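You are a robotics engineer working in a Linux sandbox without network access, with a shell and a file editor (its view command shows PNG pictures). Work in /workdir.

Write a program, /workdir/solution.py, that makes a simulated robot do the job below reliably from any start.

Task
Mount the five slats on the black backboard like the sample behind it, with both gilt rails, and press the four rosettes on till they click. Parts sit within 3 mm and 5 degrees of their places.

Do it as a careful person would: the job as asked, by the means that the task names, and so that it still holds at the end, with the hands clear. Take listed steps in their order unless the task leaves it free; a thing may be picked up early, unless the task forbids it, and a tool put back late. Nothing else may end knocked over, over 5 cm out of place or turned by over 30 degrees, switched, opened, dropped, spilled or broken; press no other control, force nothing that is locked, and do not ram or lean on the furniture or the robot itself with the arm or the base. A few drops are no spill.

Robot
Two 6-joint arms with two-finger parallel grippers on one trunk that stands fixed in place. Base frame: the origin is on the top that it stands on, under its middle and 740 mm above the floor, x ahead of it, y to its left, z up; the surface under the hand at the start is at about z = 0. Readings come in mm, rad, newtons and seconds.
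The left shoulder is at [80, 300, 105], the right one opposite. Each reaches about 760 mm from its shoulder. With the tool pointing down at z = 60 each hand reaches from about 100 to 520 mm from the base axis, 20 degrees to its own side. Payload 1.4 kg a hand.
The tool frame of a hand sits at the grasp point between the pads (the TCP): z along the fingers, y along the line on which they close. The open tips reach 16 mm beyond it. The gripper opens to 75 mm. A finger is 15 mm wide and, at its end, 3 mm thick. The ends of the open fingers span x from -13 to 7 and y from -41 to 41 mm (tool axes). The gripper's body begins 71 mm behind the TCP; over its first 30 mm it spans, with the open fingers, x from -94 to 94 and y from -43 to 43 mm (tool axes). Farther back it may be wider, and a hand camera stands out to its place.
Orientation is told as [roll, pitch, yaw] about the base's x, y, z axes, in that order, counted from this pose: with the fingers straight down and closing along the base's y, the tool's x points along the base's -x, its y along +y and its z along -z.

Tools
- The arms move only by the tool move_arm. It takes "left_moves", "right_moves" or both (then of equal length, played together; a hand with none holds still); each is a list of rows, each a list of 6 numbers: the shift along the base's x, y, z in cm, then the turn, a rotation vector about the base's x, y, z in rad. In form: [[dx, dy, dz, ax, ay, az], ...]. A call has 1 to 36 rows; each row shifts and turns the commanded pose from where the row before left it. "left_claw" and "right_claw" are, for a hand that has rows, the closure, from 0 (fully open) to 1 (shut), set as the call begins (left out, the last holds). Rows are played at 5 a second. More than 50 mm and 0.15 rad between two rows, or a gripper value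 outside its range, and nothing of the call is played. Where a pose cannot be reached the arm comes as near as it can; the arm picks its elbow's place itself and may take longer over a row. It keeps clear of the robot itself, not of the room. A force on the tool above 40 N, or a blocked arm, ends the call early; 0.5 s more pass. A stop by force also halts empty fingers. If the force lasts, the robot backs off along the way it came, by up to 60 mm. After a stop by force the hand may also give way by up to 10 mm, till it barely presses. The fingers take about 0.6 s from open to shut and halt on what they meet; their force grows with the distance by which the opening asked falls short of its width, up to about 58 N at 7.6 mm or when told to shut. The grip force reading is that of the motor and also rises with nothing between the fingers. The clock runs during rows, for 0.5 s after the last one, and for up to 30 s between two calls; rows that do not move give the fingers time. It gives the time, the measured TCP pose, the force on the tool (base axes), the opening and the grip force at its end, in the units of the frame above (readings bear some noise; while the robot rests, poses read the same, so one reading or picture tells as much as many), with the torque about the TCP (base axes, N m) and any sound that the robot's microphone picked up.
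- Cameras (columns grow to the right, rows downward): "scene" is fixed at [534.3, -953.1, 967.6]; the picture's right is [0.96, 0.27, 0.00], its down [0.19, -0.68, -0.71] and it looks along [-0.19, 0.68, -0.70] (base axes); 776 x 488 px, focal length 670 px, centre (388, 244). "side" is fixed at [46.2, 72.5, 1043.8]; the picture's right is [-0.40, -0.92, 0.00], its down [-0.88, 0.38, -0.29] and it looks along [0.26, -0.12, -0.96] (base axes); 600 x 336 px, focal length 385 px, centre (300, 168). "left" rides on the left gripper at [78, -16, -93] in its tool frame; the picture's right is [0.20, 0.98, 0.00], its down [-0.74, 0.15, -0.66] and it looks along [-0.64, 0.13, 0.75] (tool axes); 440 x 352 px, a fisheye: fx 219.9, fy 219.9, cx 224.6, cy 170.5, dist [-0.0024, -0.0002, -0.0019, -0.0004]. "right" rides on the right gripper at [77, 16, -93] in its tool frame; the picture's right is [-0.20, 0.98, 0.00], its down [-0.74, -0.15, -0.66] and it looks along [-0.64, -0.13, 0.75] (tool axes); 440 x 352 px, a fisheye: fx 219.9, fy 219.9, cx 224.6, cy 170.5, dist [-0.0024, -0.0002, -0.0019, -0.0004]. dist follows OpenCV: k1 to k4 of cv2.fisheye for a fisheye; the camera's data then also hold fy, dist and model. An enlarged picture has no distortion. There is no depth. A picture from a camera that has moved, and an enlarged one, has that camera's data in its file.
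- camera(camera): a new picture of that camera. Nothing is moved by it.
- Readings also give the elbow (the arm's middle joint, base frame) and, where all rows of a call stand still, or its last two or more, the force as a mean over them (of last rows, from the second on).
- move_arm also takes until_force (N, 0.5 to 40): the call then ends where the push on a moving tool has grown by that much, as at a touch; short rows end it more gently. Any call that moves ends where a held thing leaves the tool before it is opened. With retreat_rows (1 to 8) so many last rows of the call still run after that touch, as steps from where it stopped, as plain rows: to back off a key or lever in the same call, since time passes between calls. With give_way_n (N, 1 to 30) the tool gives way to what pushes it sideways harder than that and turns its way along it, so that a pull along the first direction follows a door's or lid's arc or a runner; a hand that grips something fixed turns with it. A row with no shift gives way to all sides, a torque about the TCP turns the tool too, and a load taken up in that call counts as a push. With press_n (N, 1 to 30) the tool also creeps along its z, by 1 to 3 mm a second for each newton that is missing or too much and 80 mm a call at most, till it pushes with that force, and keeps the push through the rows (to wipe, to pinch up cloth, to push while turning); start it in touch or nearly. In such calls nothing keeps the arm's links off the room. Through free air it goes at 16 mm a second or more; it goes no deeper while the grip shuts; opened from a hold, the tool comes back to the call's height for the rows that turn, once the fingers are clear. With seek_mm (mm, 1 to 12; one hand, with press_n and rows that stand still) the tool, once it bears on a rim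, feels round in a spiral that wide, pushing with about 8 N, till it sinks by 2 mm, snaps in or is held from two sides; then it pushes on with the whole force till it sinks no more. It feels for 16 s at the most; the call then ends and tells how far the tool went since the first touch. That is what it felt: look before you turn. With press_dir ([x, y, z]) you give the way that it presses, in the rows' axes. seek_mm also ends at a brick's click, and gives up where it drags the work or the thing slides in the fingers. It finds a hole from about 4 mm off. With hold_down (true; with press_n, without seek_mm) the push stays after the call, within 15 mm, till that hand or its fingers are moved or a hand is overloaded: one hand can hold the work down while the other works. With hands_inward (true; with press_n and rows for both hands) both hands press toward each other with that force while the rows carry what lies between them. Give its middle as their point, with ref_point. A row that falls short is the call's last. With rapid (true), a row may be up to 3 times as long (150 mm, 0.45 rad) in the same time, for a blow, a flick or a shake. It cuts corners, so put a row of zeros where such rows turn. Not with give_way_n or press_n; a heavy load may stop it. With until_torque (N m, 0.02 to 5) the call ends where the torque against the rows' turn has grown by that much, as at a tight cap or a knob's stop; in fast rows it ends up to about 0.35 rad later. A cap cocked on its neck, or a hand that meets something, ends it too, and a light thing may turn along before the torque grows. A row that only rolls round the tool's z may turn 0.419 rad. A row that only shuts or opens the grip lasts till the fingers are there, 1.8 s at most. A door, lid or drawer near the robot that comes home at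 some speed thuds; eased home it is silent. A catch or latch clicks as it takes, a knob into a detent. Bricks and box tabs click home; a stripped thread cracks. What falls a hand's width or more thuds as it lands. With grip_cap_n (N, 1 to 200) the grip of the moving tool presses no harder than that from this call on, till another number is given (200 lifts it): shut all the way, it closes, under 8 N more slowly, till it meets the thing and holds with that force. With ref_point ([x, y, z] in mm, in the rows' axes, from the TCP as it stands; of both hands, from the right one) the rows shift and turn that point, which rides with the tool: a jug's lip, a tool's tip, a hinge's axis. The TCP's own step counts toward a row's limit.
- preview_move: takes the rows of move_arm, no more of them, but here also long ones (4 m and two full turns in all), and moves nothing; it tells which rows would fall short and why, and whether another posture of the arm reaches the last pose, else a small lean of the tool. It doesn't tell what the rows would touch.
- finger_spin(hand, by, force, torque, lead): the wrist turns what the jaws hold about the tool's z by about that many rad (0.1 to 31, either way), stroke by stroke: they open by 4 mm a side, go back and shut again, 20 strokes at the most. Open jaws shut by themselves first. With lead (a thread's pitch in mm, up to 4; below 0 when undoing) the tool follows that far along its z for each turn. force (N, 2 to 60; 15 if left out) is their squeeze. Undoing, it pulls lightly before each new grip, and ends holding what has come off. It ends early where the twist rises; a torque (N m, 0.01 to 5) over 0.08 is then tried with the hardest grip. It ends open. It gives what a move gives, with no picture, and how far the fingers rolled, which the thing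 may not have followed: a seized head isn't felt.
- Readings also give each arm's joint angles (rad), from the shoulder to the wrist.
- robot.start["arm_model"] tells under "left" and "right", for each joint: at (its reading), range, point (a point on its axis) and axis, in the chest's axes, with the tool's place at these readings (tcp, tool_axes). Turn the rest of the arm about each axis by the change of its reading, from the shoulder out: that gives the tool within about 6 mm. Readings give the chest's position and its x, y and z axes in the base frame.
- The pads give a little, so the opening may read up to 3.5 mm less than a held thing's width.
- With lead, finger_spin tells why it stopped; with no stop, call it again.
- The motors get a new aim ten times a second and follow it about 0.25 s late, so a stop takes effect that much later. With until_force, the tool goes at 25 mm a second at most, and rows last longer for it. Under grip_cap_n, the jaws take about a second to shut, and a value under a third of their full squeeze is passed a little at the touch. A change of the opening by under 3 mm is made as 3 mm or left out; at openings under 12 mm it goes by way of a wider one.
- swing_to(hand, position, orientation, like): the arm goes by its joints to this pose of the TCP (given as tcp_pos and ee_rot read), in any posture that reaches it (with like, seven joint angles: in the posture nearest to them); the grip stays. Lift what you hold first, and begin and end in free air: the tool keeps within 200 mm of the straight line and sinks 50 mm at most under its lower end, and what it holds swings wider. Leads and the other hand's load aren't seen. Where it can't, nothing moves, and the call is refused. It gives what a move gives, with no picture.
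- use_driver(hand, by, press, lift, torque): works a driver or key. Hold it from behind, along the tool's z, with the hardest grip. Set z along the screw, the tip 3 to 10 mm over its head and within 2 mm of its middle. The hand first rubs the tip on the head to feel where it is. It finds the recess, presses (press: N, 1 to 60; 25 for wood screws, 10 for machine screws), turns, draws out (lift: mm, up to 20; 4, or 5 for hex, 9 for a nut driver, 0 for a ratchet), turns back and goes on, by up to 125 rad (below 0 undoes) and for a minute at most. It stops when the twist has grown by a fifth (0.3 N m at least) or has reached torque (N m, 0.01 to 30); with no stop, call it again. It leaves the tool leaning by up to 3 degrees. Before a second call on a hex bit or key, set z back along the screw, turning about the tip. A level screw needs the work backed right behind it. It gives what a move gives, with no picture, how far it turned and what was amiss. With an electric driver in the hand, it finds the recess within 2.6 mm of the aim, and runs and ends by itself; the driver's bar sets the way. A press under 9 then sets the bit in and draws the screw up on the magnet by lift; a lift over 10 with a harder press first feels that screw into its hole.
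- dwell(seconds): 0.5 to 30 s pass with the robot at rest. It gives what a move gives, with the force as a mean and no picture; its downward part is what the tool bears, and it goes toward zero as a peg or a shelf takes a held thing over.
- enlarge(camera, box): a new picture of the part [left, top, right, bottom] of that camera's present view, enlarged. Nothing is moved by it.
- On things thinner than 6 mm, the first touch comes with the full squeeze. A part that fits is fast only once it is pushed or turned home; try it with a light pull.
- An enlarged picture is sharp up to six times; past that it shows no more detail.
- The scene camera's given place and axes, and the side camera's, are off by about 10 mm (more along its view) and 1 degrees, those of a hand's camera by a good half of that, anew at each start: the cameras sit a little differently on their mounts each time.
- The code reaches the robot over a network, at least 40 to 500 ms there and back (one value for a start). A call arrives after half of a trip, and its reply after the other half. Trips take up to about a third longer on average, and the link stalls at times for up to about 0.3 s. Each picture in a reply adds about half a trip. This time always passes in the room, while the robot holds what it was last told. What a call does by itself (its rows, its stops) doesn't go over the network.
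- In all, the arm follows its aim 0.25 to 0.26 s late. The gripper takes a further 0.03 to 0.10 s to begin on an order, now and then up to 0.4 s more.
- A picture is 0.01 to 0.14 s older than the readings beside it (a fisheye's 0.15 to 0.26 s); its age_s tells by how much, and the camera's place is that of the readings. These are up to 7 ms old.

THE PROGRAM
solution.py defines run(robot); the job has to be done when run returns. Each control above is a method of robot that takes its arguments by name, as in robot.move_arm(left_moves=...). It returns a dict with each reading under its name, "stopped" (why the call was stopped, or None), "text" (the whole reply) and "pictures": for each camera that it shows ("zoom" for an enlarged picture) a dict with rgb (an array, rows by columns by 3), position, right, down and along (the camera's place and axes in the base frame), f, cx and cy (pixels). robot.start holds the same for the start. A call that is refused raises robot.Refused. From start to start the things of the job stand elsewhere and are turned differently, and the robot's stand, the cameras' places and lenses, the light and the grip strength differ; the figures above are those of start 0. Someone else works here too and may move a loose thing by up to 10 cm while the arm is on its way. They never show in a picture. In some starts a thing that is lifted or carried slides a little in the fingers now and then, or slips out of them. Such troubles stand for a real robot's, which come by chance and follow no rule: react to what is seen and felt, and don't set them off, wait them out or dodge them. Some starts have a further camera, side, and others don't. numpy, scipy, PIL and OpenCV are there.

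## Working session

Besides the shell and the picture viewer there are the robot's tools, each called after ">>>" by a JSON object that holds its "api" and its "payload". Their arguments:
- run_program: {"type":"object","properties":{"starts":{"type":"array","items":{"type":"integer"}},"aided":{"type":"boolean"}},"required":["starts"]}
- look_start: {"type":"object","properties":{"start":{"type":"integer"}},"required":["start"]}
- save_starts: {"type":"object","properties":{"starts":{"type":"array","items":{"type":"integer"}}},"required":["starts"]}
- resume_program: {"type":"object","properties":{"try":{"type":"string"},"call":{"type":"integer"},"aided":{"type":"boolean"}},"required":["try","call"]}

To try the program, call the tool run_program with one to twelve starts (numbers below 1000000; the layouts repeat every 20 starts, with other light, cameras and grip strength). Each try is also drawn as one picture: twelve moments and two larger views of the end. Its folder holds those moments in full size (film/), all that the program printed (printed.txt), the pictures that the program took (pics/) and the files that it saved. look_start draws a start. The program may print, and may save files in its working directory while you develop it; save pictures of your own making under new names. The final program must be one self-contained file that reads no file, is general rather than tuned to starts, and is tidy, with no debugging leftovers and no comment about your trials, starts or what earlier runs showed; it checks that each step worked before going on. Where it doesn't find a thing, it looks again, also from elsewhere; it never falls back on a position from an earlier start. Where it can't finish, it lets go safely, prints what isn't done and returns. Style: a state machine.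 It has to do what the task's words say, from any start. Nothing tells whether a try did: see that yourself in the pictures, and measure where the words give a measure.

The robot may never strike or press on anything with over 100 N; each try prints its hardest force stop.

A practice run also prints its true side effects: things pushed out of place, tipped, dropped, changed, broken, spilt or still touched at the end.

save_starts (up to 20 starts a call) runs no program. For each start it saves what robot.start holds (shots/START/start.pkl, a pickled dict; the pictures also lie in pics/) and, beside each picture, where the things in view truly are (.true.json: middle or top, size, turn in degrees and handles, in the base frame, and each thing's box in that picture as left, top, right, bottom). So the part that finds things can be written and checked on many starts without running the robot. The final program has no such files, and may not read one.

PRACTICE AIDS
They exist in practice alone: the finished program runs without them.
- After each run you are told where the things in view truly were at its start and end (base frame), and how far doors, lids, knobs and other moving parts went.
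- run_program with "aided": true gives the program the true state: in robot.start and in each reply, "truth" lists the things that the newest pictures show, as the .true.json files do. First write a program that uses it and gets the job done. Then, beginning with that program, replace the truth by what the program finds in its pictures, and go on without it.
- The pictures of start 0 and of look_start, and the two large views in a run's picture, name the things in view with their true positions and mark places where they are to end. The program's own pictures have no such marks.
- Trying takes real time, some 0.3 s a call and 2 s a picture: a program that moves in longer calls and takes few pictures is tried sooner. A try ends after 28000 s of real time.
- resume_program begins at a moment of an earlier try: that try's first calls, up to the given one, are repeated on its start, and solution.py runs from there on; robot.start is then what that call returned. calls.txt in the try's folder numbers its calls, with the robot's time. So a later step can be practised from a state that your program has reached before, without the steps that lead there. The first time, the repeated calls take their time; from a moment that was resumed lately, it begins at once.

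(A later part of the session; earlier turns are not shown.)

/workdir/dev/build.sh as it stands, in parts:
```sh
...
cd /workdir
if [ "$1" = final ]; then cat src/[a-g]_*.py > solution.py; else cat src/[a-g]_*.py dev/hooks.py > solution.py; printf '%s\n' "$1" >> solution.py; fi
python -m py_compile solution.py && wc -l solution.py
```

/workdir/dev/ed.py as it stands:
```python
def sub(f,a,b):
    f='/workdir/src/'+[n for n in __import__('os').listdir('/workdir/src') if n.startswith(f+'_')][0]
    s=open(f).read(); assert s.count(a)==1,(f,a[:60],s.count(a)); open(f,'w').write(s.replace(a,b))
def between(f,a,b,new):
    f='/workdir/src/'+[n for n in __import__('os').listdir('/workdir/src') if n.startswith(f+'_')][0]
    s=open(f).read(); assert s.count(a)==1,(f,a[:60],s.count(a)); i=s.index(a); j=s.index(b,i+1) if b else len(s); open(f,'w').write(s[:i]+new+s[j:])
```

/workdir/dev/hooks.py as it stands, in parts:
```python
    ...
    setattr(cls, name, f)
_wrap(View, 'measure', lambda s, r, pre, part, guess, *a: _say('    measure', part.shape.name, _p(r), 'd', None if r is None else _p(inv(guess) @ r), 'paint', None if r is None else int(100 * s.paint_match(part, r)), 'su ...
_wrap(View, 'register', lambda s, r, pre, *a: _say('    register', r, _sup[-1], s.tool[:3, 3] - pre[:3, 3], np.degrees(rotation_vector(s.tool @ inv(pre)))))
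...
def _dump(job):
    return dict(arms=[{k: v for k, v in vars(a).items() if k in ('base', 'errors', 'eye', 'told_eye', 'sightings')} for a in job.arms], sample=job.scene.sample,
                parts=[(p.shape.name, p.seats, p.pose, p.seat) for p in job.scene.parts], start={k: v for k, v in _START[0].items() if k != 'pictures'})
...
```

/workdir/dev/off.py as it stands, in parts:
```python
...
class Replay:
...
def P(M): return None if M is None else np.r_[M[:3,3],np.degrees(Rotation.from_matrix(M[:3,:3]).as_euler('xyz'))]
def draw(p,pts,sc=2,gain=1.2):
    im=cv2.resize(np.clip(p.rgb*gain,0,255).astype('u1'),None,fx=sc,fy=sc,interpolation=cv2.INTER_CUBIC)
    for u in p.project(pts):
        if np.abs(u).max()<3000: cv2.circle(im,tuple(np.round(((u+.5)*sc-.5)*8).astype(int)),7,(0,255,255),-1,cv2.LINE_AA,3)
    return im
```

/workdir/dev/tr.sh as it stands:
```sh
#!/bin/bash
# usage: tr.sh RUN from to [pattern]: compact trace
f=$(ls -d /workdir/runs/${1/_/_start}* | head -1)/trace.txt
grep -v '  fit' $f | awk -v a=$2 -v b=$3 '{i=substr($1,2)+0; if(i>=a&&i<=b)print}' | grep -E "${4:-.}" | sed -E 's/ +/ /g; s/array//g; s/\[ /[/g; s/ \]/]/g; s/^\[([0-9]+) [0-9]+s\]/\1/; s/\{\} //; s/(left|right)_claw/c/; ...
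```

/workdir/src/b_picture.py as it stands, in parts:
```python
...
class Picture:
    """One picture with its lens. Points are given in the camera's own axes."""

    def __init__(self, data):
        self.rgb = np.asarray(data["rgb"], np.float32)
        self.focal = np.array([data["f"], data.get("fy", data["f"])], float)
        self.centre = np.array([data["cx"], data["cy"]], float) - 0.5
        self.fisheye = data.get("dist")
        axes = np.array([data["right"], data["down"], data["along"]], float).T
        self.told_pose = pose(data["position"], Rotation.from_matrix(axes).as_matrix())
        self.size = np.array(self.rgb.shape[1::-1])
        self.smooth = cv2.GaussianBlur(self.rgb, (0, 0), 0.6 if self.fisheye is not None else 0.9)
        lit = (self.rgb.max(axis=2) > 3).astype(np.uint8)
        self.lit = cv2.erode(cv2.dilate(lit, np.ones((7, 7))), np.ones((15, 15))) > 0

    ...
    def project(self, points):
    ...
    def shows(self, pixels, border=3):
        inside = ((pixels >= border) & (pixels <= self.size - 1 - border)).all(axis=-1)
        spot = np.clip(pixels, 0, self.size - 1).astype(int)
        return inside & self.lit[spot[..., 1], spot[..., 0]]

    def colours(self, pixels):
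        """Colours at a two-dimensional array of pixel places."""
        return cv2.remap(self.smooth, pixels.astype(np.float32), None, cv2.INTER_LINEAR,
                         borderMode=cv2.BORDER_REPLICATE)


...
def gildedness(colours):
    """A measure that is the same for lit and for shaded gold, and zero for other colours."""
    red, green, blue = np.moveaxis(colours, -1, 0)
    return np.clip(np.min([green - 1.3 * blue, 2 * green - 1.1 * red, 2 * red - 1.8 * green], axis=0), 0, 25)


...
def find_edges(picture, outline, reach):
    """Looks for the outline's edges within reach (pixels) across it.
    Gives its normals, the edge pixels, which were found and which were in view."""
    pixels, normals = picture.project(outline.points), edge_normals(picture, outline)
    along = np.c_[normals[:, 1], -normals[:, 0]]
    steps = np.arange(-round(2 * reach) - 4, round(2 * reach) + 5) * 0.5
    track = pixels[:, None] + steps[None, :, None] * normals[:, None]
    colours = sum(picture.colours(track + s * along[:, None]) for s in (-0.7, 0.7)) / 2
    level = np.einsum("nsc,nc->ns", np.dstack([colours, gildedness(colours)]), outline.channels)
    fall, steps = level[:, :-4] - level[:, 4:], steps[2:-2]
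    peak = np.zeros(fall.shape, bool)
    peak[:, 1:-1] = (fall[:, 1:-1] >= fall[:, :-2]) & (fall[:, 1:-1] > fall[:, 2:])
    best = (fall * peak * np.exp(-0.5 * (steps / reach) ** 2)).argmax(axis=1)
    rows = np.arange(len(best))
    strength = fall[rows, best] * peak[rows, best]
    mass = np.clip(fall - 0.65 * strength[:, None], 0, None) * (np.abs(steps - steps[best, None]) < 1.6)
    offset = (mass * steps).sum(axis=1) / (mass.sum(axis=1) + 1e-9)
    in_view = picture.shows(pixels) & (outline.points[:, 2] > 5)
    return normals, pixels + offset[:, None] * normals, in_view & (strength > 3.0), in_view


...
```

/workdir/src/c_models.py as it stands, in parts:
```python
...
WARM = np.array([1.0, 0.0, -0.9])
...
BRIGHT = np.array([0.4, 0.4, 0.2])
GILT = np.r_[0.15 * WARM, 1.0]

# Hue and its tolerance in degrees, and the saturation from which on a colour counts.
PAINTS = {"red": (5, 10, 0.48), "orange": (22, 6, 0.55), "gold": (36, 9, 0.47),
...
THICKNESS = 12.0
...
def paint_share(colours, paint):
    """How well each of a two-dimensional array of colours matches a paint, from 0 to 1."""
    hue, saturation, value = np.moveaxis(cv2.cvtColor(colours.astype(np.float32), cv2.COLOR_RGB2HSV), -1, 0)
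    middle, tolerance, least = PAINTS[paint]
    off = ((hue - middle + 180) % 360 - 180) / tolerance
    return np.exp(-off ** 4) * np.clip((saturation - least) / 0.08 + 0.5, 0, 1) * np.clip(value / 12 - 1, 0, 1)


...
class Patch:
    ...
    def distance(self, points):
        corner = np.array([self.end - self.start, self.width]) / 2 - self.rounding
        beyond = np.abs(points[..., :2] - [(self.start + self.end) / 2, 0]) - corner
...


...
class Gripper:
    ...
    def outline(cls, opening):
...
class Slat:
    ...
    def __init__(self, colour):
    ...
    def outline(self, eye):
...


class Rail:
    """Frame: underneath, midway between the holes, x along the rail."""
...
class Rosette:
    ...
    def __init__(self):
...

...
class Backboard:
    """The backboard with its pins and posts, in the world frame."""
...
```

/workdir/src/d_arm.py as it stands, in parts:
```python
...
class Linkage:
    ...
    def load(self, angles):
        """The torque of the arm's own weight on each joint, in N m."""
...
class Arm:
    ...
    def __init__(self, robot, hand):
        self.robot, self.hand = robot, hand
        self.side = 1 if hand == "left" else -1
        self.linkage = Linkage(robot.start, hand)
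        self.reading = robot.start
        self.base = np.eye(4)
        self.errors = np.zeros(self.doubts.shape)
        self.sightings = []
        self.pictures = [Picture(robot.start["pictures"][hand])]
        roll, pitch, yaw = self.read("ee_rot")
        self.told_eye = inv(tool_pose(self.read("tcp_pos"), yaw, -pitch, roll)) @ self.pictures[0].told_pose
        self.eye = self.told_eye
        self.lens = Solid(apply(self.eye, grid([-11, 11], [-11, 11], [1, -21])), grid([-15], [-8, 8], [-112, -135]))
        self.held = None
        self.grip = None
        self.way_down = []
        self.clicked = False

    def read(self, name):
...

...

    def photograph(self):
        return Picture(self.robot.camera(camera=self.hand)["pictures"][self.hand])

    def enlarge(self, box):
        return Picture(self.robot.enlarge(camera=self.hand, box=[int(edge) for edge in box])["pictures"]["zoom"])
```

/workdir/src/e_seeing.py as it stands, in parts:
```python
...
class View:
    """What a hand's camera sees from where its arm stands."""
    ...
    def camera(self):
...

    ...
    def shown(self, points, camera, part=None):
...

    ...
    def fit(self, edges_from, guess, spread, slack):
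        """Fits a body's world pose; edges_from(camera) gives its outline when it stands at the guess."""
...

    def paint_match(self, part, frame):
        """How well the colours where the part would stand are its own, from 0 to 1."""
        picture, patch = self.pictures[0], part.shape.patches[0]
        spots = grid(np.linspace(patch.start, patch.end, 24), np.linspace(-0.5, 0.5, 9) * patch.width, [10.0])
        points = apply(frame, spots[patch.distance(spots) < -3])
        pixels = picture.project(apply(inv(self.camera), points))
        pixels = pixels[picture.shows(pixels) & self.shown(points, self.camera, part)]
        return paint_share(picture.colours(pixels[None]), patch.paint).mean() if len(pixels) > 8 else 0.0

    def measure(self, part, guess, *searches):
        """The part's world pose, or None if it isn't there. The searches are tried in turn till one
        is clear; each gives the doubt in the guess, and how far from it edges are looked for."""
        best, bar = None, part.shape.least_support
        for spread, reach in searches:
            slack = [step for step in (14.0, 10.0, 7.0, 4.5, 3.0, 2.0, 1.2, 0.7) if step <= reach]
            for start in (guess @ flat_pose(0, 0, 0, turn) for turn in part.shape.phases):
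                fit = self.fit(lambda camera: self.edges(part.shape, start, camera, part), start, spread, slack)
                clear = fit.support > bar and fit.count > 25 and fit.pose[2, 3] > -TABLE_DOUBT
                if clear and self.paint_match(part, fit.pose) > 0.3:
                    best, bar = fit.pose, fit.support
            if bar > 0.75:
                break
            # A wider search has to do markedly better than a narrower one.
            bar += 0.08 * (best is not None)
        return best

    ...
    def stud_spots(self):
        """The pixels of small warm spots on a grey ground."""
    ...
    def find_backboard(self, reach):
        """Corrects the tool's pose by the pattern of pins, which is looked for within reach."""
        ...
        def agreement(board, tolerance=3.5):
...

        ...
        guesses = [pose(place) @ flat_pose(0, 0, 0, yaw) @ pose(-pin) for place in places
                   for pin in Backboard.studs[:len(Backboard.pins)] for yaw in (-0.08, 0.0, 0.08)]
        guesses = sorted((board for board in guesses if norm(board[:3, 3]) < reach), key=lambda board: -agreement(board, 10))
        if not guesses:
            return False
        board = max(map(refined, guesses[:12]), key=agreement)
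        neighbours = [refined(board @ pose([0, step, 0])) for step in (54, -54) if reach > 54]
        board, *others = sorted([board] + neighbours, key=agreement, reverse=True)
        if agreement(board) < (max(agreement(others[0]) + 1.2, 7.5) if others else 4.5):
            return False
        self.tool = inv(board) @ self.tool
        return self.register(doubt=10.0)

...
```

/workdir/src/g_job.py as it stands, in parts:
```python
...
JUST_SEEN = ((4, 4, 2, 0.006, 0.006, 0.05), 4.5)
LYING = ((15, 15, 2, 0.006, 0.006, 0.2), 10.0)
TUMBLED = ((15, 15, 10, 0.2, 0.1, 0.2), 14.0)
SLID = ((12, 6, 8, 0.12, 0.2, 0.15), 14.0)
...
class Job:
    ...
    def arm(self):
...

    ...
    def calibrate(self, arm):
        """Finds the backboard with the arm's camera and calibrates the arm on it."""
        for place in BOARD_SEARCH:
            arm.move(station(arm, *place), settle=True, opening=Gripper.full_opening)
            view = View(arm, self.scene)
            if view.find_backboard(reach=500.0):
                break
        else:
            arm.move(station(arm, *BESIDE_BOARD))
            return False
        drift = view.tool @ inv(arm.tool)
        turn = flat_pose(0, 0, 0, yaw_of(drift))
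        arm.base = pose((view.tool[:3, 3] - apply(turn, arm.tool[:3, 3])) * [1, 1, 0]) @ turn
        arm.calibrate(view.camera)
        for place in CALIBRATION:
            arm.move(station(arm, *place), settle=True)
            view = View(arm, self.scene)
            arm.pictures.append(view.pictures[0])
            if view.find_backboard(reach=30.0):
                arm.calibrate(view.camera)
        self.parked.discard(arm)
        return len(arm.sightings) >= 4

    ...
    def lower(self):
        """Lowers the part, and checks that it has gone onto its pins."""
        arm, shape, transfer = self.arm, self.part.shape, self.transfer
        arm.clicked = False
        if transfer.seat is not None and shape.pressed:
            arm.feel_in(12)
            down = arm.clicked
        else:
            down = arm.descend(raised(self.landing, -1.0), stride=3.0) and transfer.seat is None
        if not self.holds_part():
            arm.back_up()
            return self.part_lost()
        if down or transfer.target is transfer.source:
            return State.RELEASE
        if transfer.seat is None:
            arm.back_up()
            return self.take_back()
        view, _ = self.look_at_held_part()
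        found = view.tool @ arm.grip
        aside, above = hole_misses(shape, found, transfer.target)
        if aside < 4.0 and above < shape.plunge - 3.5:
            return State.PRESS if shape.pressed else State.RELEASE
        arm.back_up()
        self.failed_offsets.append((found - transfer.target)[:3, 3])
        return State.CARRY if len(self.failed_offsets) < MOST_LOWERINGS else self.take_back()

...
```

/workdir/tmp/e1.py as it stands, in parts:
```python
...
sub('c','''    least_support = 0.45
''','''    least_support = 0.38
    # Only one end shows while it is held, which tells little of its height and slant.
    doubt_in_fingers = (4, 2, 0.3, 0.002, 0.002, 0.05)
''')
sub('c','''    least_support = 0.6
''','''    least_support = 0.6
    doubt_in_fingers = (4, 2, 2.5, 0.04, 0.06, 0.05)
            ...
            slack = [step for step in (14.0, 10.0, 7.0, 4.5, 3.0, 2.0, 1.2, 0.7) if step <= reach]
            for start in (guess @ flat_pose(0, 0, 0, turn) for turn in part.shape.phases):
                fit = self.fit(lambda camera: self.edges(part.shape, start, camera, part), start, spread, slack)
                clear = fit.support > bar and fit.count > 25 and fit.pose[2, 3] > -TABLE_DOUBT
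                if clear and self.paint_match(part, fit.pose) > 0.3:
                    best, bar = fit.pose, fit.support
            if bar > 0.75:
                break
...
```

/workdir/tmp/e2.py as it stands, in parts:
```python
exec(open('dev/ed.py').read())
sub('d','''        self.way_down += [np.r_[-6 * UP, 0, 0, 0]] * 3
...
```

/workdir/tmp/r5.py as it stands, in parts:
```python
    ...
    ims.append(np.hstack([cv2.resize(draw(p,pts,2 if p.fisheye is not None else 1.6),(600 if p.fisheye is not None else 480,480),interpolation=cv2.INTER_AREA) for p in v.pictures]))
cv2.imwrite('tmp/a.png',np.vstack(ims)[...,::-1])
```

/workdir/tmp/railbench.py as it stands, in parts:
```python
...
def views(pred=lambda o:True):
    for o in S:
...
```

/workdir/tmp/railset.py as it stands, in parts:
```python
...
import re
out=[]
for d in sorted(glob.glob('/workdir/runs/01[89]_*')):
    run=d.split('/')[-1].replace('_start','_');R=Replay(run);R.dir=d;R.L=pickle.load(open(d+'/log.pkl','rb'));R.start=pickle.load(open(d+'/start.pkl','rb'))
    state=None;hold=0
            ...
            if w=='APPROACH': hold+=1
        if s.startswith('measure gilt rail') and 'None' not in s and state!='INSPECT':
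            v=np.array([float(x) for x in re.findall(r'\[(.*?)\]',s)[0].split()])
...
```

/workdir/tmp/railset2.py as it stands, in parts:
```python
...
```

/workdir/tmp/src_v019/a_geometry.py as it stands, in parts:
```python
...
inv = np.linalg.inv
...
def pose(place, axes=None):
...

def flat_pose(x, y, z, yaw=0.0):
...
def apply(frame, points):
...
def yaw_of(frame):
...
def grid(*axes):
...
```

```bash
cd /workdir && cat > tmp/e3.py <<'E'
exec(open('dev/ed.py').read())
sub('b','''    def __init__(self, data):
        self.rgb = np.asarray(data["rgb"], np.float32)''','''    def __init__(self, data, gains=1.0):
        self.rgb = (np.asarray(data["rgb"]) * gains).astype(np.float32)''')
sub('b','''    level = np.einsum("nsc,nc->ns", np.dstack([colours, gildedness(colours)]), outline.channels)
''','''    gilded = gildedness(colours)
    level = np.einsum("nsc,nc->ns", np.dstack([colours, gilded]), outline.channels)
''')
sub('b','''    in_view = picture.shows(pixels) & (outline.points[:, 2] > 5)
''','''    gold_on_gold = (outline.channels[:, 3] > 0) & (gilded[:, -4:].mean(axis=1) > 12)
    in_view = picture.shows(pixels) & (outline.points[:, 2] > 5) & ~gold_on_gold
''')
sub('d','''        self.eye = self.told_eye
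''','''        self.eye = self.told_eye
        self.gains = np.ones(3)
''')
between('d','    def photograph(self):',None,'''    def photograph(self):
        return Picture(self.robot.camera(camera=self.hand)["pictures"][self.hand], self.gains)

    def enlarge(self, box):
        reply = self.robot.enlarge(camera=self.hand, box=[int(edge) for edge in box])
        return Picture(reply["pictures"]["zoom"], self.gains)

    def balance_white(self):
        """Takes the camera's colour cast out, by the backboard and the gripper in the picture's middle."""
        middle = self.photograph().smooth[110:335, 130:320].reshape(-1, 3) + 1
        self.gains *= WARM_GREY / np.median(middle / middle[:, 1:2], axis=0)
''')
sub('c','''GILT = np.r_[0.15 * WARM, 1.0]
''','''GILT = np.r_[0.15 * WARM, 1.0]
WARM_GREY = np.array([1.06, 1.0, 0.96])
''')
sub('g','''            view = View(arm, self.scene)
            if view.find_backboard(reach=500.0):''','''            arm.balance_white()
            view = View(arm, self.scene)
            if view.find_backboard(reach=500.0):''')
between('e','    def paint_match(','    def measure(','''    def paint_at(self, part, points):
        """How well the colours at world points match the part's paint, from -1 to 1; 0 where they are hidden."""
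        picture = self.pictures[0]
        pixels = picture.project(apply(inv(self.camera), points))
        match = 2 * paint_share(picture.colours(pixels[None]), part.shape.patches[0].paint)[0] - 1
        return match * (picture.shows(pixels) & self.shown(points, self.camera, part))

    def has_paint(self, part, frame):
        """Whether the colours where the part would stand are its own."""
        patch = part.shape.patches[0]
        spots = grid(np.linspace(patch.start, patch.end, 24), np.linspace(-0.5, 0.5, 9) * patch.width, [10.0])
        match = self.paint_at(part, apply(frame, spots[patch.distance(spots) < -3]))
        return np.count_nonzero(match) > 8 and match[match != 0].mean() > -0.4

    def starts(self, part, guess):
        """Poses near the guess from which to fit: a round part turned, a long one shifted along to its paint."""
        if part.shape.pressed:
            return [guess @ flat_pose(0, 0, 0, turn) for turn in np.radians([0, 10, -10])]
        patch, shifts = part.shape.patches[0], np.arange(-110, 111, 2)
        along = np.arange(patch.start + shifts[0], patch.end + shifts[-1], 2)
        match = self.paint_at(part, apply(guess, grid(along, range(-10, 11, 4), [THICKNESS])))
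        scores = np.convolve(match.reshape(len(along), -1).max(axis=1), np.ones(len(along) - len(shifts) + 1), "valid")
        shift = shifts[(scores - np.abs(shifts) / 50).argmax()]
        return [guess] + [guess @ pose([shift, 0, 0])] * int(abs(shift) > 3)

''')
sub('e','''            for start in (guess @ flat_pose(0, 0, 0, turn) for turn in part.shape.phases):''','''            for start in self.starts(part, guess):''')
sub('e','''if clear and self.paint_match(part, fit.pose) > 0.3:''','''if clear and self.has_paint(part, fit.pose):''')
s=open('src/c_models.py').read()
import re
s=re.sub(r'    phases = .*\n','',s);open('src/c_models.py','w').write(s)
h=open('dev/hooks.py').read()
h=h.replace("'paint', None if r is None else int(100 * s.paint_match(part, r)), ","").replace("('base', 'errors', 'eye', 'told_eye', 'sightings')","('base', 'errors', 'eye', 'told_eye', 'sightings', 'gains')")
open('dev/hooks.py','w').write(h)
E
python tmp/e3.py
sed -i "s#glob.glob('/workdir/runs/01\[89\]_\*')#glob.glob('/workdir/runs/019_*')+glob.glob('/workdir/runs/020_*')#; s/and 'None' not in s and state!='INSPECT'/and state!='INSPECT'/" tmp/railset.py
python - <<'E'
s=open('/workdir/tmp/railset.py').read()
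s=s.replace("""            v=np.array([float(x) for x in re.findall(r'\\[(.*?)\\]',s)[0].split()])
            found=pose(v[:3],Rotation.from_euler('xyz',v[3:],degrees=True).as_matrix())
""","""            if 'None' in s: continue
            v=np.array([float(x) for x in re.findall(r'\\[(.*?)\\]',s)[0].split()])
            found=pose(v[:3],Rotation.from_euler('xyz',v[3:],degrees=True).as_matrix())
""").replace("    run=d.split","    if d.endswith('166'): continue\n    run=d.split")
open('/workdir/tmp/railset.py','w').write(s)
E
python tmp/railset.py && python tmp/railset2.py && ls -la tmp/raillogs.pkl
cat > tmp/r6.py <<'E'
exec(open('/workdir/tmp/railbench.py').read())
_fo=fit_outline;sup=[]
def fit_outline(*a,**k):
    f=_fo(*a,**k);sup.append(int(100*f.support));return f
np.set_printoptions(precision=1)
by={}
for o,job,part,v in views():
    g=o['found'];st=o['state'];del sup[:]
    if st=='RELEASE' and abs(g[2,3]-32)<6: g=flat_pose(np.sign(g[0,3])*47.5,0,32,np.sign(yaw_of(g))*np.pi/2)
    if st in('APPROACH','GRASP') and g[2,3]<10: g=flat_pose(*g[:2,3],0,yaw_of(g))
    S_={'APPROACH':(LYING,TUMBLED),'GRASP':(JUST_SEEN,LYING),'RELEASE':(JUST_SEEN,LYING,TUMBLED)}.get(st,((Rail.doubt_in_fingers,4.5),SLID))
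    f=v.measure(part,g,*S_);d=None if f is None else P(inv(g)@f)
    by.setdefault((st,'second' if abs(g[0,3]-47)<10 else ''),[]).append(sup[0])
    if f is None or np.abs(d[:3]).max()>2.5 or sup[0]<60: print(o['run'],o['i'],st,P(g)[:3],d,sup)
for k,x in by.items(): print(k,len(x),np.percentile(x,[0,10,50]))
E
time python tmp/r6.py
```

```text
241 Counter({'ALIGN': 94, 'GRASP': 52, 'APPROACH': 40, 'RELEASE': 32, 'LOWER': 23})
-rw-r--r-- 1 agent agent 393160278 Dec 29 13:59 tmp/raillogs.pkl
019_11 172 APPROACH [184.  179.2   0. ] [ 5.2 -0.4 -0.5 -0.  -0.2  0.2] [97, 97]
019_11 205 APPROACH [ 216.1 -220.5    0. ] [-0.1  0.1  2.9 -0.   0.1  0. ] [97]
019_13 182 APPROACH [ 201.5 -213.7    0. ] [ 3.7  0.1 -1.9 -0.1 -0.1 -0.1] [80]
019_13 226 ALIGN [-48.5   0.8  71.8] [-1.6  0.9  3.1  3.   0.9 -0.2] [62, 90]
019_13 238 ALIGN [-46.5   2.5  59.3] [-1.6  1.1  7.6 -1.2  0.   0.1] [65, 79]
019_13 250 LOWER [-48.6   0.7  43.3] [-1.8 -0.3 -3.9  1.7  3.8 -0.5] [55, 84]
019_13 254 ALIGN [-49.6   0.6  61.4] [-1.7  0.1 -3.2  2.5  3.2 -0.3] [62, 89]
019_13 277 APPROACH [-47.6  -0.1  37.5] [ 0.1 -1.3 -5.8  0.4  0.3  0.1] [64, 73]
019_13 281 GRASP [-46.9   0.2  37.6] [ 0.1 -0.1 -1.8 -0.1  0.1 -0. ] [54, 54]
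019_13 287 ALIGN [-48.3   3.1  72. ] [ 0.  -0.5 -3.6  2.  -4.2  0.7] [73, 83]
019_13 338 ALIGN [45.   0.5 58.4] [ 0.4 -1.9 -6.2 -0.9 -1.9  0.6] [74, 83]
019_8 287 APPROACH [47.7  4.8 29.8] [-3.3  0.5  0.5  0.   0.   0.2] [82, 76]
020_100 162 APPROACH [ 200.9 -224.8    0. ] [77.7 -0.  -0.8 -0.  -0.  -0. ] [48, 97]
020_100 172 APPROACH [ 203.1 -224.7    0. ] [77.2  0.1 -0.5 -0.  -0.   0. ] [42, 94]
020_100 191 APPROACH [ 201.7 -190.1    0. ] [42.9  0.   0.2  0.   0.  -0. ] [59, 98]
020_100 195 GRASP [ 201.4 -190.4    0. ] [44.3 -0.1 -0.5 -0.  -0.   0. ] [47, 68, 48, 95]
020_100 215 RELEASE [ 201.1 -190.9    0.1] [43.2  0.2  0.6  0.   0.1 -0. ] [57, 97]
020_100 220 APPROACH [ 201.3 -190.8    0. ] [42.8 -0.   0.1  0.   0.   0. ] [46, 98]
020_100 268 APPROACH [ 200.7 -190.1    0. ] [42.6 -0.1 -0.1  0.   0.   0. ] [57, 98]
020_100 272 GRASP [ 201.2 -189.9    0. ] [43.6  0.  -0.1 -0.   0.  -0. ] [52, 98]
020_100 292 RELEASE [ 202.6 -189.9    0.1] [37.   0.1  0.3  0.   0.  -0. ] [60, 78]
020_100 297 APPROACH [ 203.1 -192.7    0. ] [47.1 -0.1 -1.1 -0.   0.  -0. ] [54, 97]
020_100 301 GRASP [ 203.4 -193.9    0. ] [36.5  0.2 -0.9 -0.  -0.1  0. ] [53, 73, 52, 74]
020_100 321 RELEASE [ 205.2 -193.8   -1.4] [41.2 -0.1 -0.2  0.  -0.   0. ] [56, 79]
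020_100 326 APPROACH [ 204.  -192.7    0. ] [46.9  0.2 -0.6 -0.  -0.   0. ] [57, 97]
020_100 330 GRASP [ 204.6 -193.1    0. ] [47.6  0.3 -0.5 -0.  -0.   0.1] [44, 70, 44, 95]
020_100 354 RELEASE [ 206.3 -193.    -1.3] [47.2  0.1  0.3  0.   0.  -0. ] [54, 74, 54, 95]
020_100 359 APPROACH [ 206.5 -193.3    0. ] [48.   0.1 -0.9 -0.  -0.  -0. ] [52, 96]
020_100 363 GRASP [ 206.6 -193.1    0. ] [39.1  0.5 -0.1 -0.  -0.2  0.1] [52, 77]
020_100 373 ALIGN [ 208.9 -197.2   30.6] [46.4 -0.6 -1.5 -1.   0.8 -0.1] [38, 61, 42, 97]
020_100 383 RELEASE [ 207.4 -192.8   -1.3] [41.2  0.1  0.3  0.   0.   0. ] [59, 77]
020_100 388 APPROACH [ 207.3 -192.5    0. ] [45.3  0.2 -0.2 -0.  -0.   0. ] [54, 96]
020_100 392 GRASP [ 207.2 -191.7    0. ] [40.9  0.2 -0.1 -0.   0.   0. ] [46, 79]
020_100 415 RELEASE [ 208.3 -191.1   -0.7] [34.7  0.1  0.2  0.   0.   0. ] [56, 76]
020_100 420 APPROACH [ 208.4 -191.4    0. ] [38.1  0.   0.2  0.   0.   0.1] [47, 99]
020_100 430 APPROACH [ 208.5 -192.7    0. ] [39.9 -0.   0.2  0.   0.  -0. ] [43, 98]
020_100 440 APPROACH [ 208.8 -191.4    0. ] [38.9 -0.1 -0.1  0.   0.  -0. ] [54, 100]
020_100 444 GRASP [ 208.8 -191.2    0. ] [39.4  0.   0.1  0.   0.   0. ] [49, 95]
020_100 464 RELEASE [ 209.6 -190.4    0.4] [37.9  0.   0.1 -0.   0.   0. ] [64, 99]
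020_100 469 APPROACH [ 209.2 -194.     0. ] [35.5  0.1  0.5 -0.  -0.2  0.1] [59, 75]
020_100 473 GRASP [ 209.8 -193.7    0. ] [31.4  0.3  0.2 -0.  -0.3  0.1] [56, 75]
020_100 477 GRASP [ 210.1 -193.5    0. ] [43.6  0.3 -0.9  0.  -0.   0.1] [58, 67, 57, 98]
020_100 494 ALIGN [ 207.5 -189.4    3.6] [18.7  0.  -0.   0.  -0.   0. ] [39, 44, 39, 44]
020_100 498 ALIGN [ 209.  -195.6    9.2] [19.8 -0.  -0.   0.  -0.   0. ] [41, 48, 41, 44]
020_100 502 ALIGN [ 212.2 -196.2   10.5] [25.7  0.2 -0.1 -0.3  0.8  0.1] [41, 44, 41, 54]
020_100 506 ALIGN [ 236.5 -193.2    9.6] [18.6 -0.   0.   0.   0.  -0. ] [44, 47, 45, 46]
020_100 510 ALIGN [ 234.8 -191.9    4. ] [18.2 -0.  -0.   0.  -0.  -0.1] [42, 52, 43, 52]
020_100 517 RELEASE [ 223.6 -189.6    1.5] [27.3 -0.1  0.6 -0.   0.   0. ] [49, 57, 61, 55, 61, 61]
020_189 186 APPROACH [ 197.6 -171.1    0. ] [-2.9  0.1 -2.2 -0.   0.3  0. ] [92, 92]
020_189 246 ALIGN [46.4  2.4 57.6] [-0.1  0.3  1.5  0.7  0.5 -0.1] [56, 93]
020_189 263 RELEASE [47.5  0.  32. ] [-0.5 -3.3  0.9  0.  -0.   0.9] [65, 65, 75]
('APPROACH', '') 38 [42.  47.7 90.5]
('GRASP', '') 51 [44. 52. 93.]
('ALIGN', '') 53 [38.  47.2 81. ]
('LOWER', '') 13 [55.  67.8 78. ]
('RELEASE', '') 21 [49. 56. 77.]
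('ALIGN', 'second') 41 [56. 67. 81.]
('LOWER', 'second') 10 [71.  74.6 76. ]
('RELEASE', 'second') 11 [65. 71. 77.]
('APPROACH', 'second') 2 [82. 82. 82.]
('GRASP', 'second') 1 [75. 75. 75.]
real	0m30.049s
user	0m29.612s
sys	0m0.286s
```

```bash
cd /workdir && W=170 dev/tr.sh 020_189 221 300 | grep -v -E 'plan|CHOOSE|mv l (7|5|3) '; cd runs/020_start189/ov; ls 2[3-6]*_*.jpg | tr '\n' ' '
```

```text
221 mv r 5 [255.2, -4.9, 86.9] w 24.1 F [-0.1, 0.2, -1.7] 
222 mv r 20 [301.2, -318.5, 106.1] w 24.1 F [-2.6, 0.2, -1.3] 
223 mv l 24 {'c': 0.6} [500.4, 374.9, 50.3] w 27.4 F [-3.1, -0.2, -0.9] 
226 measure gilt rail [209.0 203.0 0.4 -0. -0.0 91.4] d [4.8 3.3 0.4 -0. -0.0 -1.5] paint 99 sup [95]
226 note gilt rail loose
226 GRASP gilt rail
227 mv l 24 [499.4, 374.3, 18.1] w 27.4 F [0.0, 0.2, 0.1] 
230 measure gilt rail [208.7 202.5 0.2 -0.0 -0.1 91.5] d [-0.5 0.3 -0.2 -0.0 -0.1 0.0] paint 98 sup [95]
231 mv l 20 [499.1, 375.8, 19.8] w 27.4 F [3.4, 0.7, 0.2] 
234 measure gilt rail [209.0 203.6 -0.3 -0.1 -0.2 91.6] d [1.1 -0.3 -0.5 -0.0 -0.0 0.1] paint 98 sup [95]
235 CARRY gilt rail
237 mv l 30 [334.9, 165.6, 88.7] w 15.1 F [-0.5, 0.8, -0.6] 
237 ALIGN gilt rail
240 measure gilt rail [46.1 3.1 70.4 -0.3 -0.0 90.0] d [0.0 -0.2 -0.0 -0.0 0.0 0.0] paint 99 sup [71, 72]
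240 register True 76 [0.4 -0.3 -0.1] [-0.3 0.4 0.]
240 misses [-0.8 2.6 13.4 -1.2 2.6 11.9]
241 mv l 20 [337.3, 162.0, 77.9] w 15.1 F [0.3, -0.1, -0.4] 
244 measure gilt rail [48.1 -0.5 59.3 -0.5 -0.2 90.0] d [-0.0 -0.1 -0.0 -0.0 0.0 0.0] paint 95 sup [69, 75]
244 register True 81 [0.4 -0.6 -0.0] [-0.3 0.4 -0.1]
244 misses [0.6 -1.3 1.8 0.8 -1.3 1.7]
245 mv l 20 [336.5, 164.7, 74.9] w 15.1 F [-0.8, 0.3, -0.2] 
248 measure gilt rail [46.3 2.3 57.5 1.1 -0.7 90.1] d [-0.0 0.6 1.9 1.4 -0.3 0.0] paint 99 sup [71, 80]
248 register True 80 [0.8 -0.8 0.6] [-0.3 0.3 -0.0]
248 misses [-0.3 1.4 -0.1 -0.7 1.4 1.6]
249 mv l 20 [336.0, 163.0, 74.3] w 15.1 F [-0.8, 0.5, -0.5] 
252 measure gilt rail [46.8 0.7 57.3 -1.3 -0.3 90.1] d [-0.0 -0.1 -0.3 -0.9 -0.0 -0.0] paint 94 sup [53, 73]
252 register True 80 [0.0 -1.1 0.2] [-0.3 0.4 -0.1]
252 misses [-1.2 -0.5 0.1 -0.8 -0.5 0.1]
253 mv l 20 [337.3, 164.4, 73.8] w 15.1 F [-0.0, 0.2, -0.4] 
256 measure gilt rail [47.5 1.2 57.8 -0.5 -0.1 90.0] d [-0.0 0.1 0.5 0.0 0.2 -0.0] paint 98 sup [56, 76]
256 register True 79 [0.5 -0.2 -0.0] [-0.2 0.4 -0.0]
256 misses [0.2 0.8 0.5 0.3 0.8 -0.1]
256 LOWER gilt rail
257 mv l 29 [337.7, 162.5, 55.0] w 15.1 F [-0.9, 0.1, 5.6] 
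260 measure gilt rail [48.7 -0.5 41.2 -0.6 2.4 90.4] d [-0.3 -0.7 1.6 0.3 2.3 0.3] paint 97 sup [43, 73]
260 register True 74 [1.0 -0.1 0.4] [-0.2 0.5 -0.0]
260 misses [3.3 -0.6 17.2 0.8 -0.9 3.0]
260 RELEASE gilt rail
262 mv l 6 [337.5, 162.9, 72.5] w 24.1 F [-0.2, 0.3, -1.7] 
263 register True 77 [0.9 -1.0 -0.5] [-0.2 0.5 -0.1]
265 measure gilt rail [50.8 -0.5 32.9 0.0 -0.0 90.8] d [-0.5 -3.3 0.9 0.0 -0.0 0.8] paint 99 sup [50, 50, 59]
265 note gilt rail loose
265 APPROACH gilt rail
267 mv l 6 {'c': 0.6} [338.5, 163.6, 83.6] w 27.0 F [1.0, -1.0, 0.5] 
268 register True 74 [0.4 -1.1 -0.4] [-0.2 0.5 -0.2]
270 measure gilt rail [48.7 -1.1 46.7 -1.9 4.3 90.0] d [-0.5 2.1 13.7 -1.9 4.3 -0.7] paint 99 sup [45, 70]
270 note gilt rail loose
270 GRASP gilt rail
271 mv l 23 [338.0, 164.0, 59.4] w 27.0 F [-0.2, 0.2, 0.4] 
274 measure gilt rail [47.8 -0.6 45.9 -1.9 4.3 90.0] d [0.5 0.9 -0.7 -0.0 0.0 -0.0] paint 99 sup [64, 64]
275 CARRY gilt rail
277 mv l 23 [337.9, 163.6, 90.5] w 15.1 F [-0.6, -0.0, -0.3] 
277 ALIGN gilt rail
280 measure gilt rail [49.6 0.3 68.1 -0.6 -0.8 90.6] d [0.2 -0.2 -3.2 -0.1 -0.7 0.4] paint 93 sup [67, 75]
280 register True 78 [0.3 -0.8 -0.2] [-0.4 0.4 -0.0]
280 misses [3.4 -0.6 9.5 0.9 -0.6 11.5]
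281 mv l 20 [336.4, 165.0, 78.2] w 15.1 F [-1.6, 0.8, -0.6] 
284 measure gilt rail [47.0 1.3 56.5 -0.4 -0.3 89.8] d [-0.0 -0.1 -0.0 -0. 0. 0.0] paint 99 sup [66, 70]
284 register True 81 [0.2 -0.2 0.1] [-0.3 0.4 0.0]
284 misses [-0.7 0.9 -0.9 -0.1 0.9 -0.8]
285 mv l 20 [337.9, 163.5, 79.8] w 14.8 F [-1.0, 0.6, -1.0] 
288 measure gilt rail [48.6 -0.1 58.1 -0.3 -0.0 90.1] d [0.0 0.0 -0. -0. 0. -0.0] paint 94 sup [71, 71]
288 register True 80 [0.5 -0.4 0.3] [-0.2 0.3 -0.0]
288 misses [1.8 -0.6 1.3 1.3 -0.6 0.4]
289 mv l 20 [336.2, 163.8, 79.4] w 14.8 F [0.7, -0.1, 0.0] 
292 measure gilt rail [47.2 0.1 57.5 -0.4 -0.4 89.9] d [-0. -0.1 -0.0 -0. 0.0 0.0] paint 98 sup [70, 70]
292 register True 79 [0.4 0.3 0.0] [-0.3 0.5 0.1]
292 misses [0.2 0.4 0.0 0.0 0.4 0.2]
292 LOWER gilt rail
293 mv l 29 [336.8, 164.3, 53.3] w 14.8 F [-0.6, 0.4, 0.7] 
296 measure gilt rail [47.8 0.2 32.1 -1.1 -0.1 90.0] d [0.0 -0.0 -0.0 -0. 0. 0.0] paint 99 sup [58, 60]
296 register True 71 [0.9 -0.4 -0.1] [-0.3 0.5 -0.1]
296 misses [0.6 -0.2 0.9 0.9 -0.2 -0.1]
296 RELEASE gilt rail
298 mv l 6 [334.3, 166.1, 77.2] w 23.8 F [-0.5, 0.2, -1.5] 
299 register True 75 [0.4 -1.0 -0.1] [-0.2 0.5 -0.1]
230_140.jpg 234_141.jpg 240_142.jpg 240_143.jpg 240_144.jpg 244_145.jpg 244_146.jpg 244_147.jpg 248_148.jpg 248_149.jpg 248_150.jpg 252_151.jpg 252_152.jpg 252_153.jpg 256_154.jpg 256_155.jpg 256_156.jpg 260_157.jpg 260_158.jpg 260_159.jpg 263_160.jpg 265_161.jpg 265_162.jpg 265_163.jpg 268_164.jpg 
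```

```bash
cd /workdir && cat > tmp/e4.py <<'E'
exec(open('dev/ed.py').read())
sub('c','    least_support = 0.38\n','    least_support = 0.6\n')
sub('e','range(-10, 11, 4), [THICKNESS])))','range(-10, 11, 4), [part.shape.paint_height])))')
sub('e','if bar > 0.75:','if bar > 0.8:')
sub('g','above < shape.plunge - 3.5','above < 0.6 * shape.plunge')
E
python tmp/e4.py; python tmp/r6.py | awk '!/^020_100 (2[0-9][0-9]|3[0-9][0-9]|4[0-6][0-9]) (APP|GRA)/'
cat > tmp/bs.py <<'E'
exec(open('/workdir/dev/off.py').read())
# first board views of both arms, with white balance
for d in sorted(glob.glob('runs/01[89]_*')+glob.glob('runs/020_*')):
    R=Replay.__new__(Replay);R.dir=d;R.L=pickle.load(open(d+'/log.pkl','rb'))[:45];R.start=pickle.load(open(d+'/start.pkl','rb'));R.i=0
    job=Job(R);out=[]
    for a in job.arms:
        idx=[i for i,(n,k,r) in enumerate(R.L) if n=='camera' and k['camera']==a.hand][:1 if '166' not in d else 4]
        for i in idx:
            R.i=i;a.balance_white();v=R.view(job,i);n=len(v.stud_spots());out.append((a.hand[0],n,v.find_backboard(500.)))
    print(d[5:],out)
E
python tmp/bs.py
```

```text
019_11 205 APPROACH [ 216.1 -220.5    0. ] [-0.1  0.1  2.9 -0.   0.1  0. ] [97]
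019_13 182 APPROACH [ 201.5 -213.7    0. ] [ 3.7  0.1 -1.9 -0.1 -0.1 -0.1] [80]
019_13 226 ALIGN [-48.5   0.8  71.8] [-1.6  0.9  3.1  3.   0.9 -0.2] [62, 90]
019_13 238 ALIGN [-46.5   2.5  59.3] [-1.6  1.1  7.6 -1.2  0.   0.1] [65, 79]
019_13 250 LOWER [-48.6   0.7  43.3] [-1.8 -0.3 -3.9  1.7  3.8 -0.5] [55, 84]
019_13 254 ALIGN [-49.6   0.6  61.4] [-1.7  0.1 -3.2  2.5  3.2 -0.3] [62, 89]
019_13 277 APPROACH [-47.6  -0.1  37.5] [ 0.1 -1.3 -5.8  0.4  0.3  0.1] [64, 73]
019_13 281 GRASP [-46.9   0.2  37.6] None [54, 54]
019_13 287 ALIGN [-48.3   3.1  72. ] [ 0.  -0.5 -3.6  2.  -4.2  0.7] [73, 83]
019_13 338 ALIGN [45.   0.5 58.4] [ 0.4 -1.9 -6.2 -0.9 -1.9  0.6] [74, 83]
019_8 243 APPROACH [ 200.5 -182.1    0. ] [-5.9  0.1 -0.4  0.   0.2  0. ] [96, 96]
019_8 287 APPROACH [47.7  4.8 29.8] [-3.3  0.5  0.5  0.   0.   0.2] [82, 56]
020_100 162 APPROACH [ 200.9 -224.8    0. ] [77.7 -0.  -0.8 -0.  -0.  -0. ] [48, 97]
020_100 172 APPROACH [ 203.1 -224.7    0. ] [77.2  0.1 -0.5 -0.  -0.   0. ] [42, 94]
020_100 191 APPROACH [ 201.7 -190.1    0. ] [42.9  0.   0.1  0.   0.  -0. ] [59, 98]
020_100 195 GRASP [ 201.4 -190.4    0. ] [43.9  0.  -0.2 -0.  -0.   0. ] [47, 95]
020_100 215 RELEASE [ 201.1 -190.9    0.1] [43.4  0.1  0.5  0.   0.  -0. ] [57, 97]
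020_100 292 RELEASE [ 202.6 -189.9    0.1] [43.3  0.1  0.2  0.   0.  -0. ] [60, 97]
020_100 321 RELEASE [ 205.2 -193.8   -1.4] [49.7  0.1  0.4 -0.   0.1 -0. ] [56, 98]
020_100 354 RELEASE [ 206.3 -193.    -1.3] [46.9  0.1  0.6  0.   0.1 -0. ] [54, 95]
020_100 373 ALIGN [ 208.9 -197.2   30.6] [46.4 -0.6 -1.5 -1.   0.8 -0.1] [38, 61, 42, 97]
020_100 383 RELEASE [ 207.4 -192.8   -1.3] [47.6  0.1  0.3 -0.   0.  -0. ] [59, 97]
020_100 415 RELEASE [ 208.3 -191.1   -0.7] [39.4  0.1  0.2 -0.   0.   0. ] [56, 98]
020_100 464 RELEASE [ 209.6 -190.4    0.4] [38.  -0.  -0.1 -0.  -0.   0. ] [64, 100]
020_100 473 GRASP [ 209.8 -193.7    0. ] [43.5  0.  -0.8 -0.  -0.   0. ] [56, 78, 56, 97]
020_100 477 GRASP [ 210.1 -193.5    0. ] [43.7  0.2 -0.9  0.  -0.   0.1] [58, 79, 57, 98]
020_100 494 ALIGN [ 207.5 -189.4    3.6] [34.4  0.   0.   0.   0.  -0. ] [39, 91]
020_100 498 ALIGN [ 209.  -195.6    9.2] None [41, 51, 41, 51]
020_100 502 ALIGN [ 212.2 -196.2   10.5] None [41, 51, 41, 54]
020_100 506 ALIGN [ 236.5 -193.2    9.6] [34.9  0.5 -0.8  3.   0.3  0.1] [44, 54, 45, 90]
020_100 510 ALIGN [ 234.8 -191.9    4. ] [24.9  0.2  0.2  0.8  0.3 -0. ] [42, 56, 43, 61]
020_100 517 RELEASE [ 223.6 -189.6    1.5] [33.8 -0.1  0.9 -0.   0.1  0.1] [49, 82]
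020_189 186 APPROACH [ 197.6 -171.1    0. ] [-2.9  0.1 -2.2 -0.   0.3  0. ] [92]
020_189 246 ALIGN [46.4  2.4 57.6] [-0.1  0.3  1.5  0.7  0.5 -0.1] [56, 93]
020_189 263 RELEASE [47.5  0.  32. ] [-0.5 -3.3  0.9  0.  -0.   0.9] [65, 65, 75]
('APPROACH', '') 38 [42.  47.7 90.5]
('GRASP', '') 51 [44. 52. 93.]
('ALIGN', '') 53 [38.  47.2 81. ]
('LOWER', '') 13 [55.  67.8 78. ]
('RELEASE', '') 21 [49. 56. 77.]
('ALIGN', 'second') 41 [56. 67. 81.]
('LOWER', 'second') 10 [71.  74.6 76. ]
('RELEASE', 'second') 11 [65. 71. 77.]
('APPROACH', 'second') 2 [82. 82. 82.]
('GRASP', 'second') 1 [75. 75. 75.]
018_start1 [('l', 19, True), ('r', 21, True)]
018_start3 [('l', 15, True), ('r', 27, False)]
019_start11 [('l', 16, True), ('r', 23, False)]
019_start13 [('l', 16, True), ('r', 30, True)]
019_start15 [('l', 21, True), ('r', 23, True)]
019_start2 [('l', 22, False), ('r', 30, True)]
019_start7 [('l', 23, True), ('r', 25, True)]
019_start8 [('l', 17, True), ('r', 24, False)]
020_start100 [('l', 14, False), ('r', 24, False)]
020_start124 [('l', 13, True), ('r', 20, True)]
020_start145 [('l', 18, True), ('r', 22, False)]
020_start166 [('l', 22, True), ('l', 19, False), ('l', 28, True), ('l', 14, True)]
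020_start189 [('l', 15, True), ('r', 27, True)]
020_start212 [('l', 20, True), ('r', 33, True)]
```

```bash
cd /workdir && cat > tmp/bs.py <<'E'
exec(open('/workdir/dev/off.py').read())
import os
if not os.path.exists('tmp/first.pkl'):
    D={}
    for d in sorted(glob.glob('runs/01[89]_*')+glob.glob('runs/020_*')): D[d]=pickle.load(open(d+'/log.pkl','rb'))[:36]
    pickle.dump(D,open('tmp/first.pkl','wb'))
D=pickle.load(open('tmp/first.pkl','rb'))
src=open('src/e_seeing.py').read()
src=src.replace("        if agreement(board) < (max(","        DBG.append((round(agreement(board),1),round(agreement(others[0]),1)));DBG2.append((board,spots))\n        if agreement(board) < (max(")
DBG=[];DBG2=[];exec(src);ims=[]
for d,L in D.items():
    R=Replay.__new__(Replay);R.dir=d;R.L=L;R.start=pickle.load(open(d+'/start.pkl','rb'));R.i=0
    job=Job(R);out=[]
    for a in job.arms:
        idx=[i for i,(n,k,r) in enumerate(R.L) if n=='camera' and k['camera']==a.hand][:1 if '166' not in d else 4]
        for i in idx:
            R.i=i;a.balance_white();v=R.view(job,i);cam=v.camera;ok=v.find_backboard(500.);out.append((a.hand[0],ok,*map(float,DBG[-1])))
            if not ok:
                b,sp=DBG2[-1];im=draw(v.pictures[0],apply(inv(cam)@b,Backboard.studs),1.5)
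                for u in sp: cv2.circle(im,tuple((u*1.5).astype(int)),6,(255,0,255),1)
                ims.append(im[:420])
    print(d[5:],out)
ims=ims[:6]+[ims[0]*0]*(6-len(ims[:6]))
cv2.imwrite('tmp/a.png',np.vstack([np.hstack(ims[i:i+2]) for i in (0,2,4)])[...,::-1])
E
python tmp/bs.py
```

```text
018_start1 [('l', True, 10.0, 8.2), ('r', True, 10.0, 8.1)]
018_start3 [('l', True, 9.9, 8.0), ('r', False, 8.0, 7.0)]
019_start11 [('l', True, 10.0, 8.0), ('r', False, 8.0, 7.0)]
019_start13 [('l', True, 10.1, 7.0), ('r', True, 10.9, 7.2)]
019_start15 [('l', True, 9.9, 7.0), ('r', True, 11.2, 7.0)]
019_start2 [('l', False, 10.0, 9.2), ('r', True, 11.4, 9.3)]
019_start7 [('l', True, 10.7, 7.0), ('r', True, 10.9, 7.0)]
019_start8 [('l', True, 11.9, 8.0), ('r', False, 9.0, 8.0)]
020_start100 [('l', False, 9.9, 8.8), ('r', False, 9.0, 8.0)]
020_start124 [('l', True, 10.0, 8.0), ('r', True, 8.9, 7.0)]
020_start145 [('l', True, 9.9, 8.7), ('r', False, 8.0, 7.0)]
020_start166 [('l', True, 10.9, 8.0), ('l', False, 9.0, 8.0), ('l', True, 10.7, 7.8), ('l', True, 9.9, 6.0)]
020_start189 [('l', True, 10.0, 8.0), ('r', True, 11.9, 8.0)]
020_start212 [('l', True, 11.8, 8.0), ('r', True, 9.9, 7.0)]
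```

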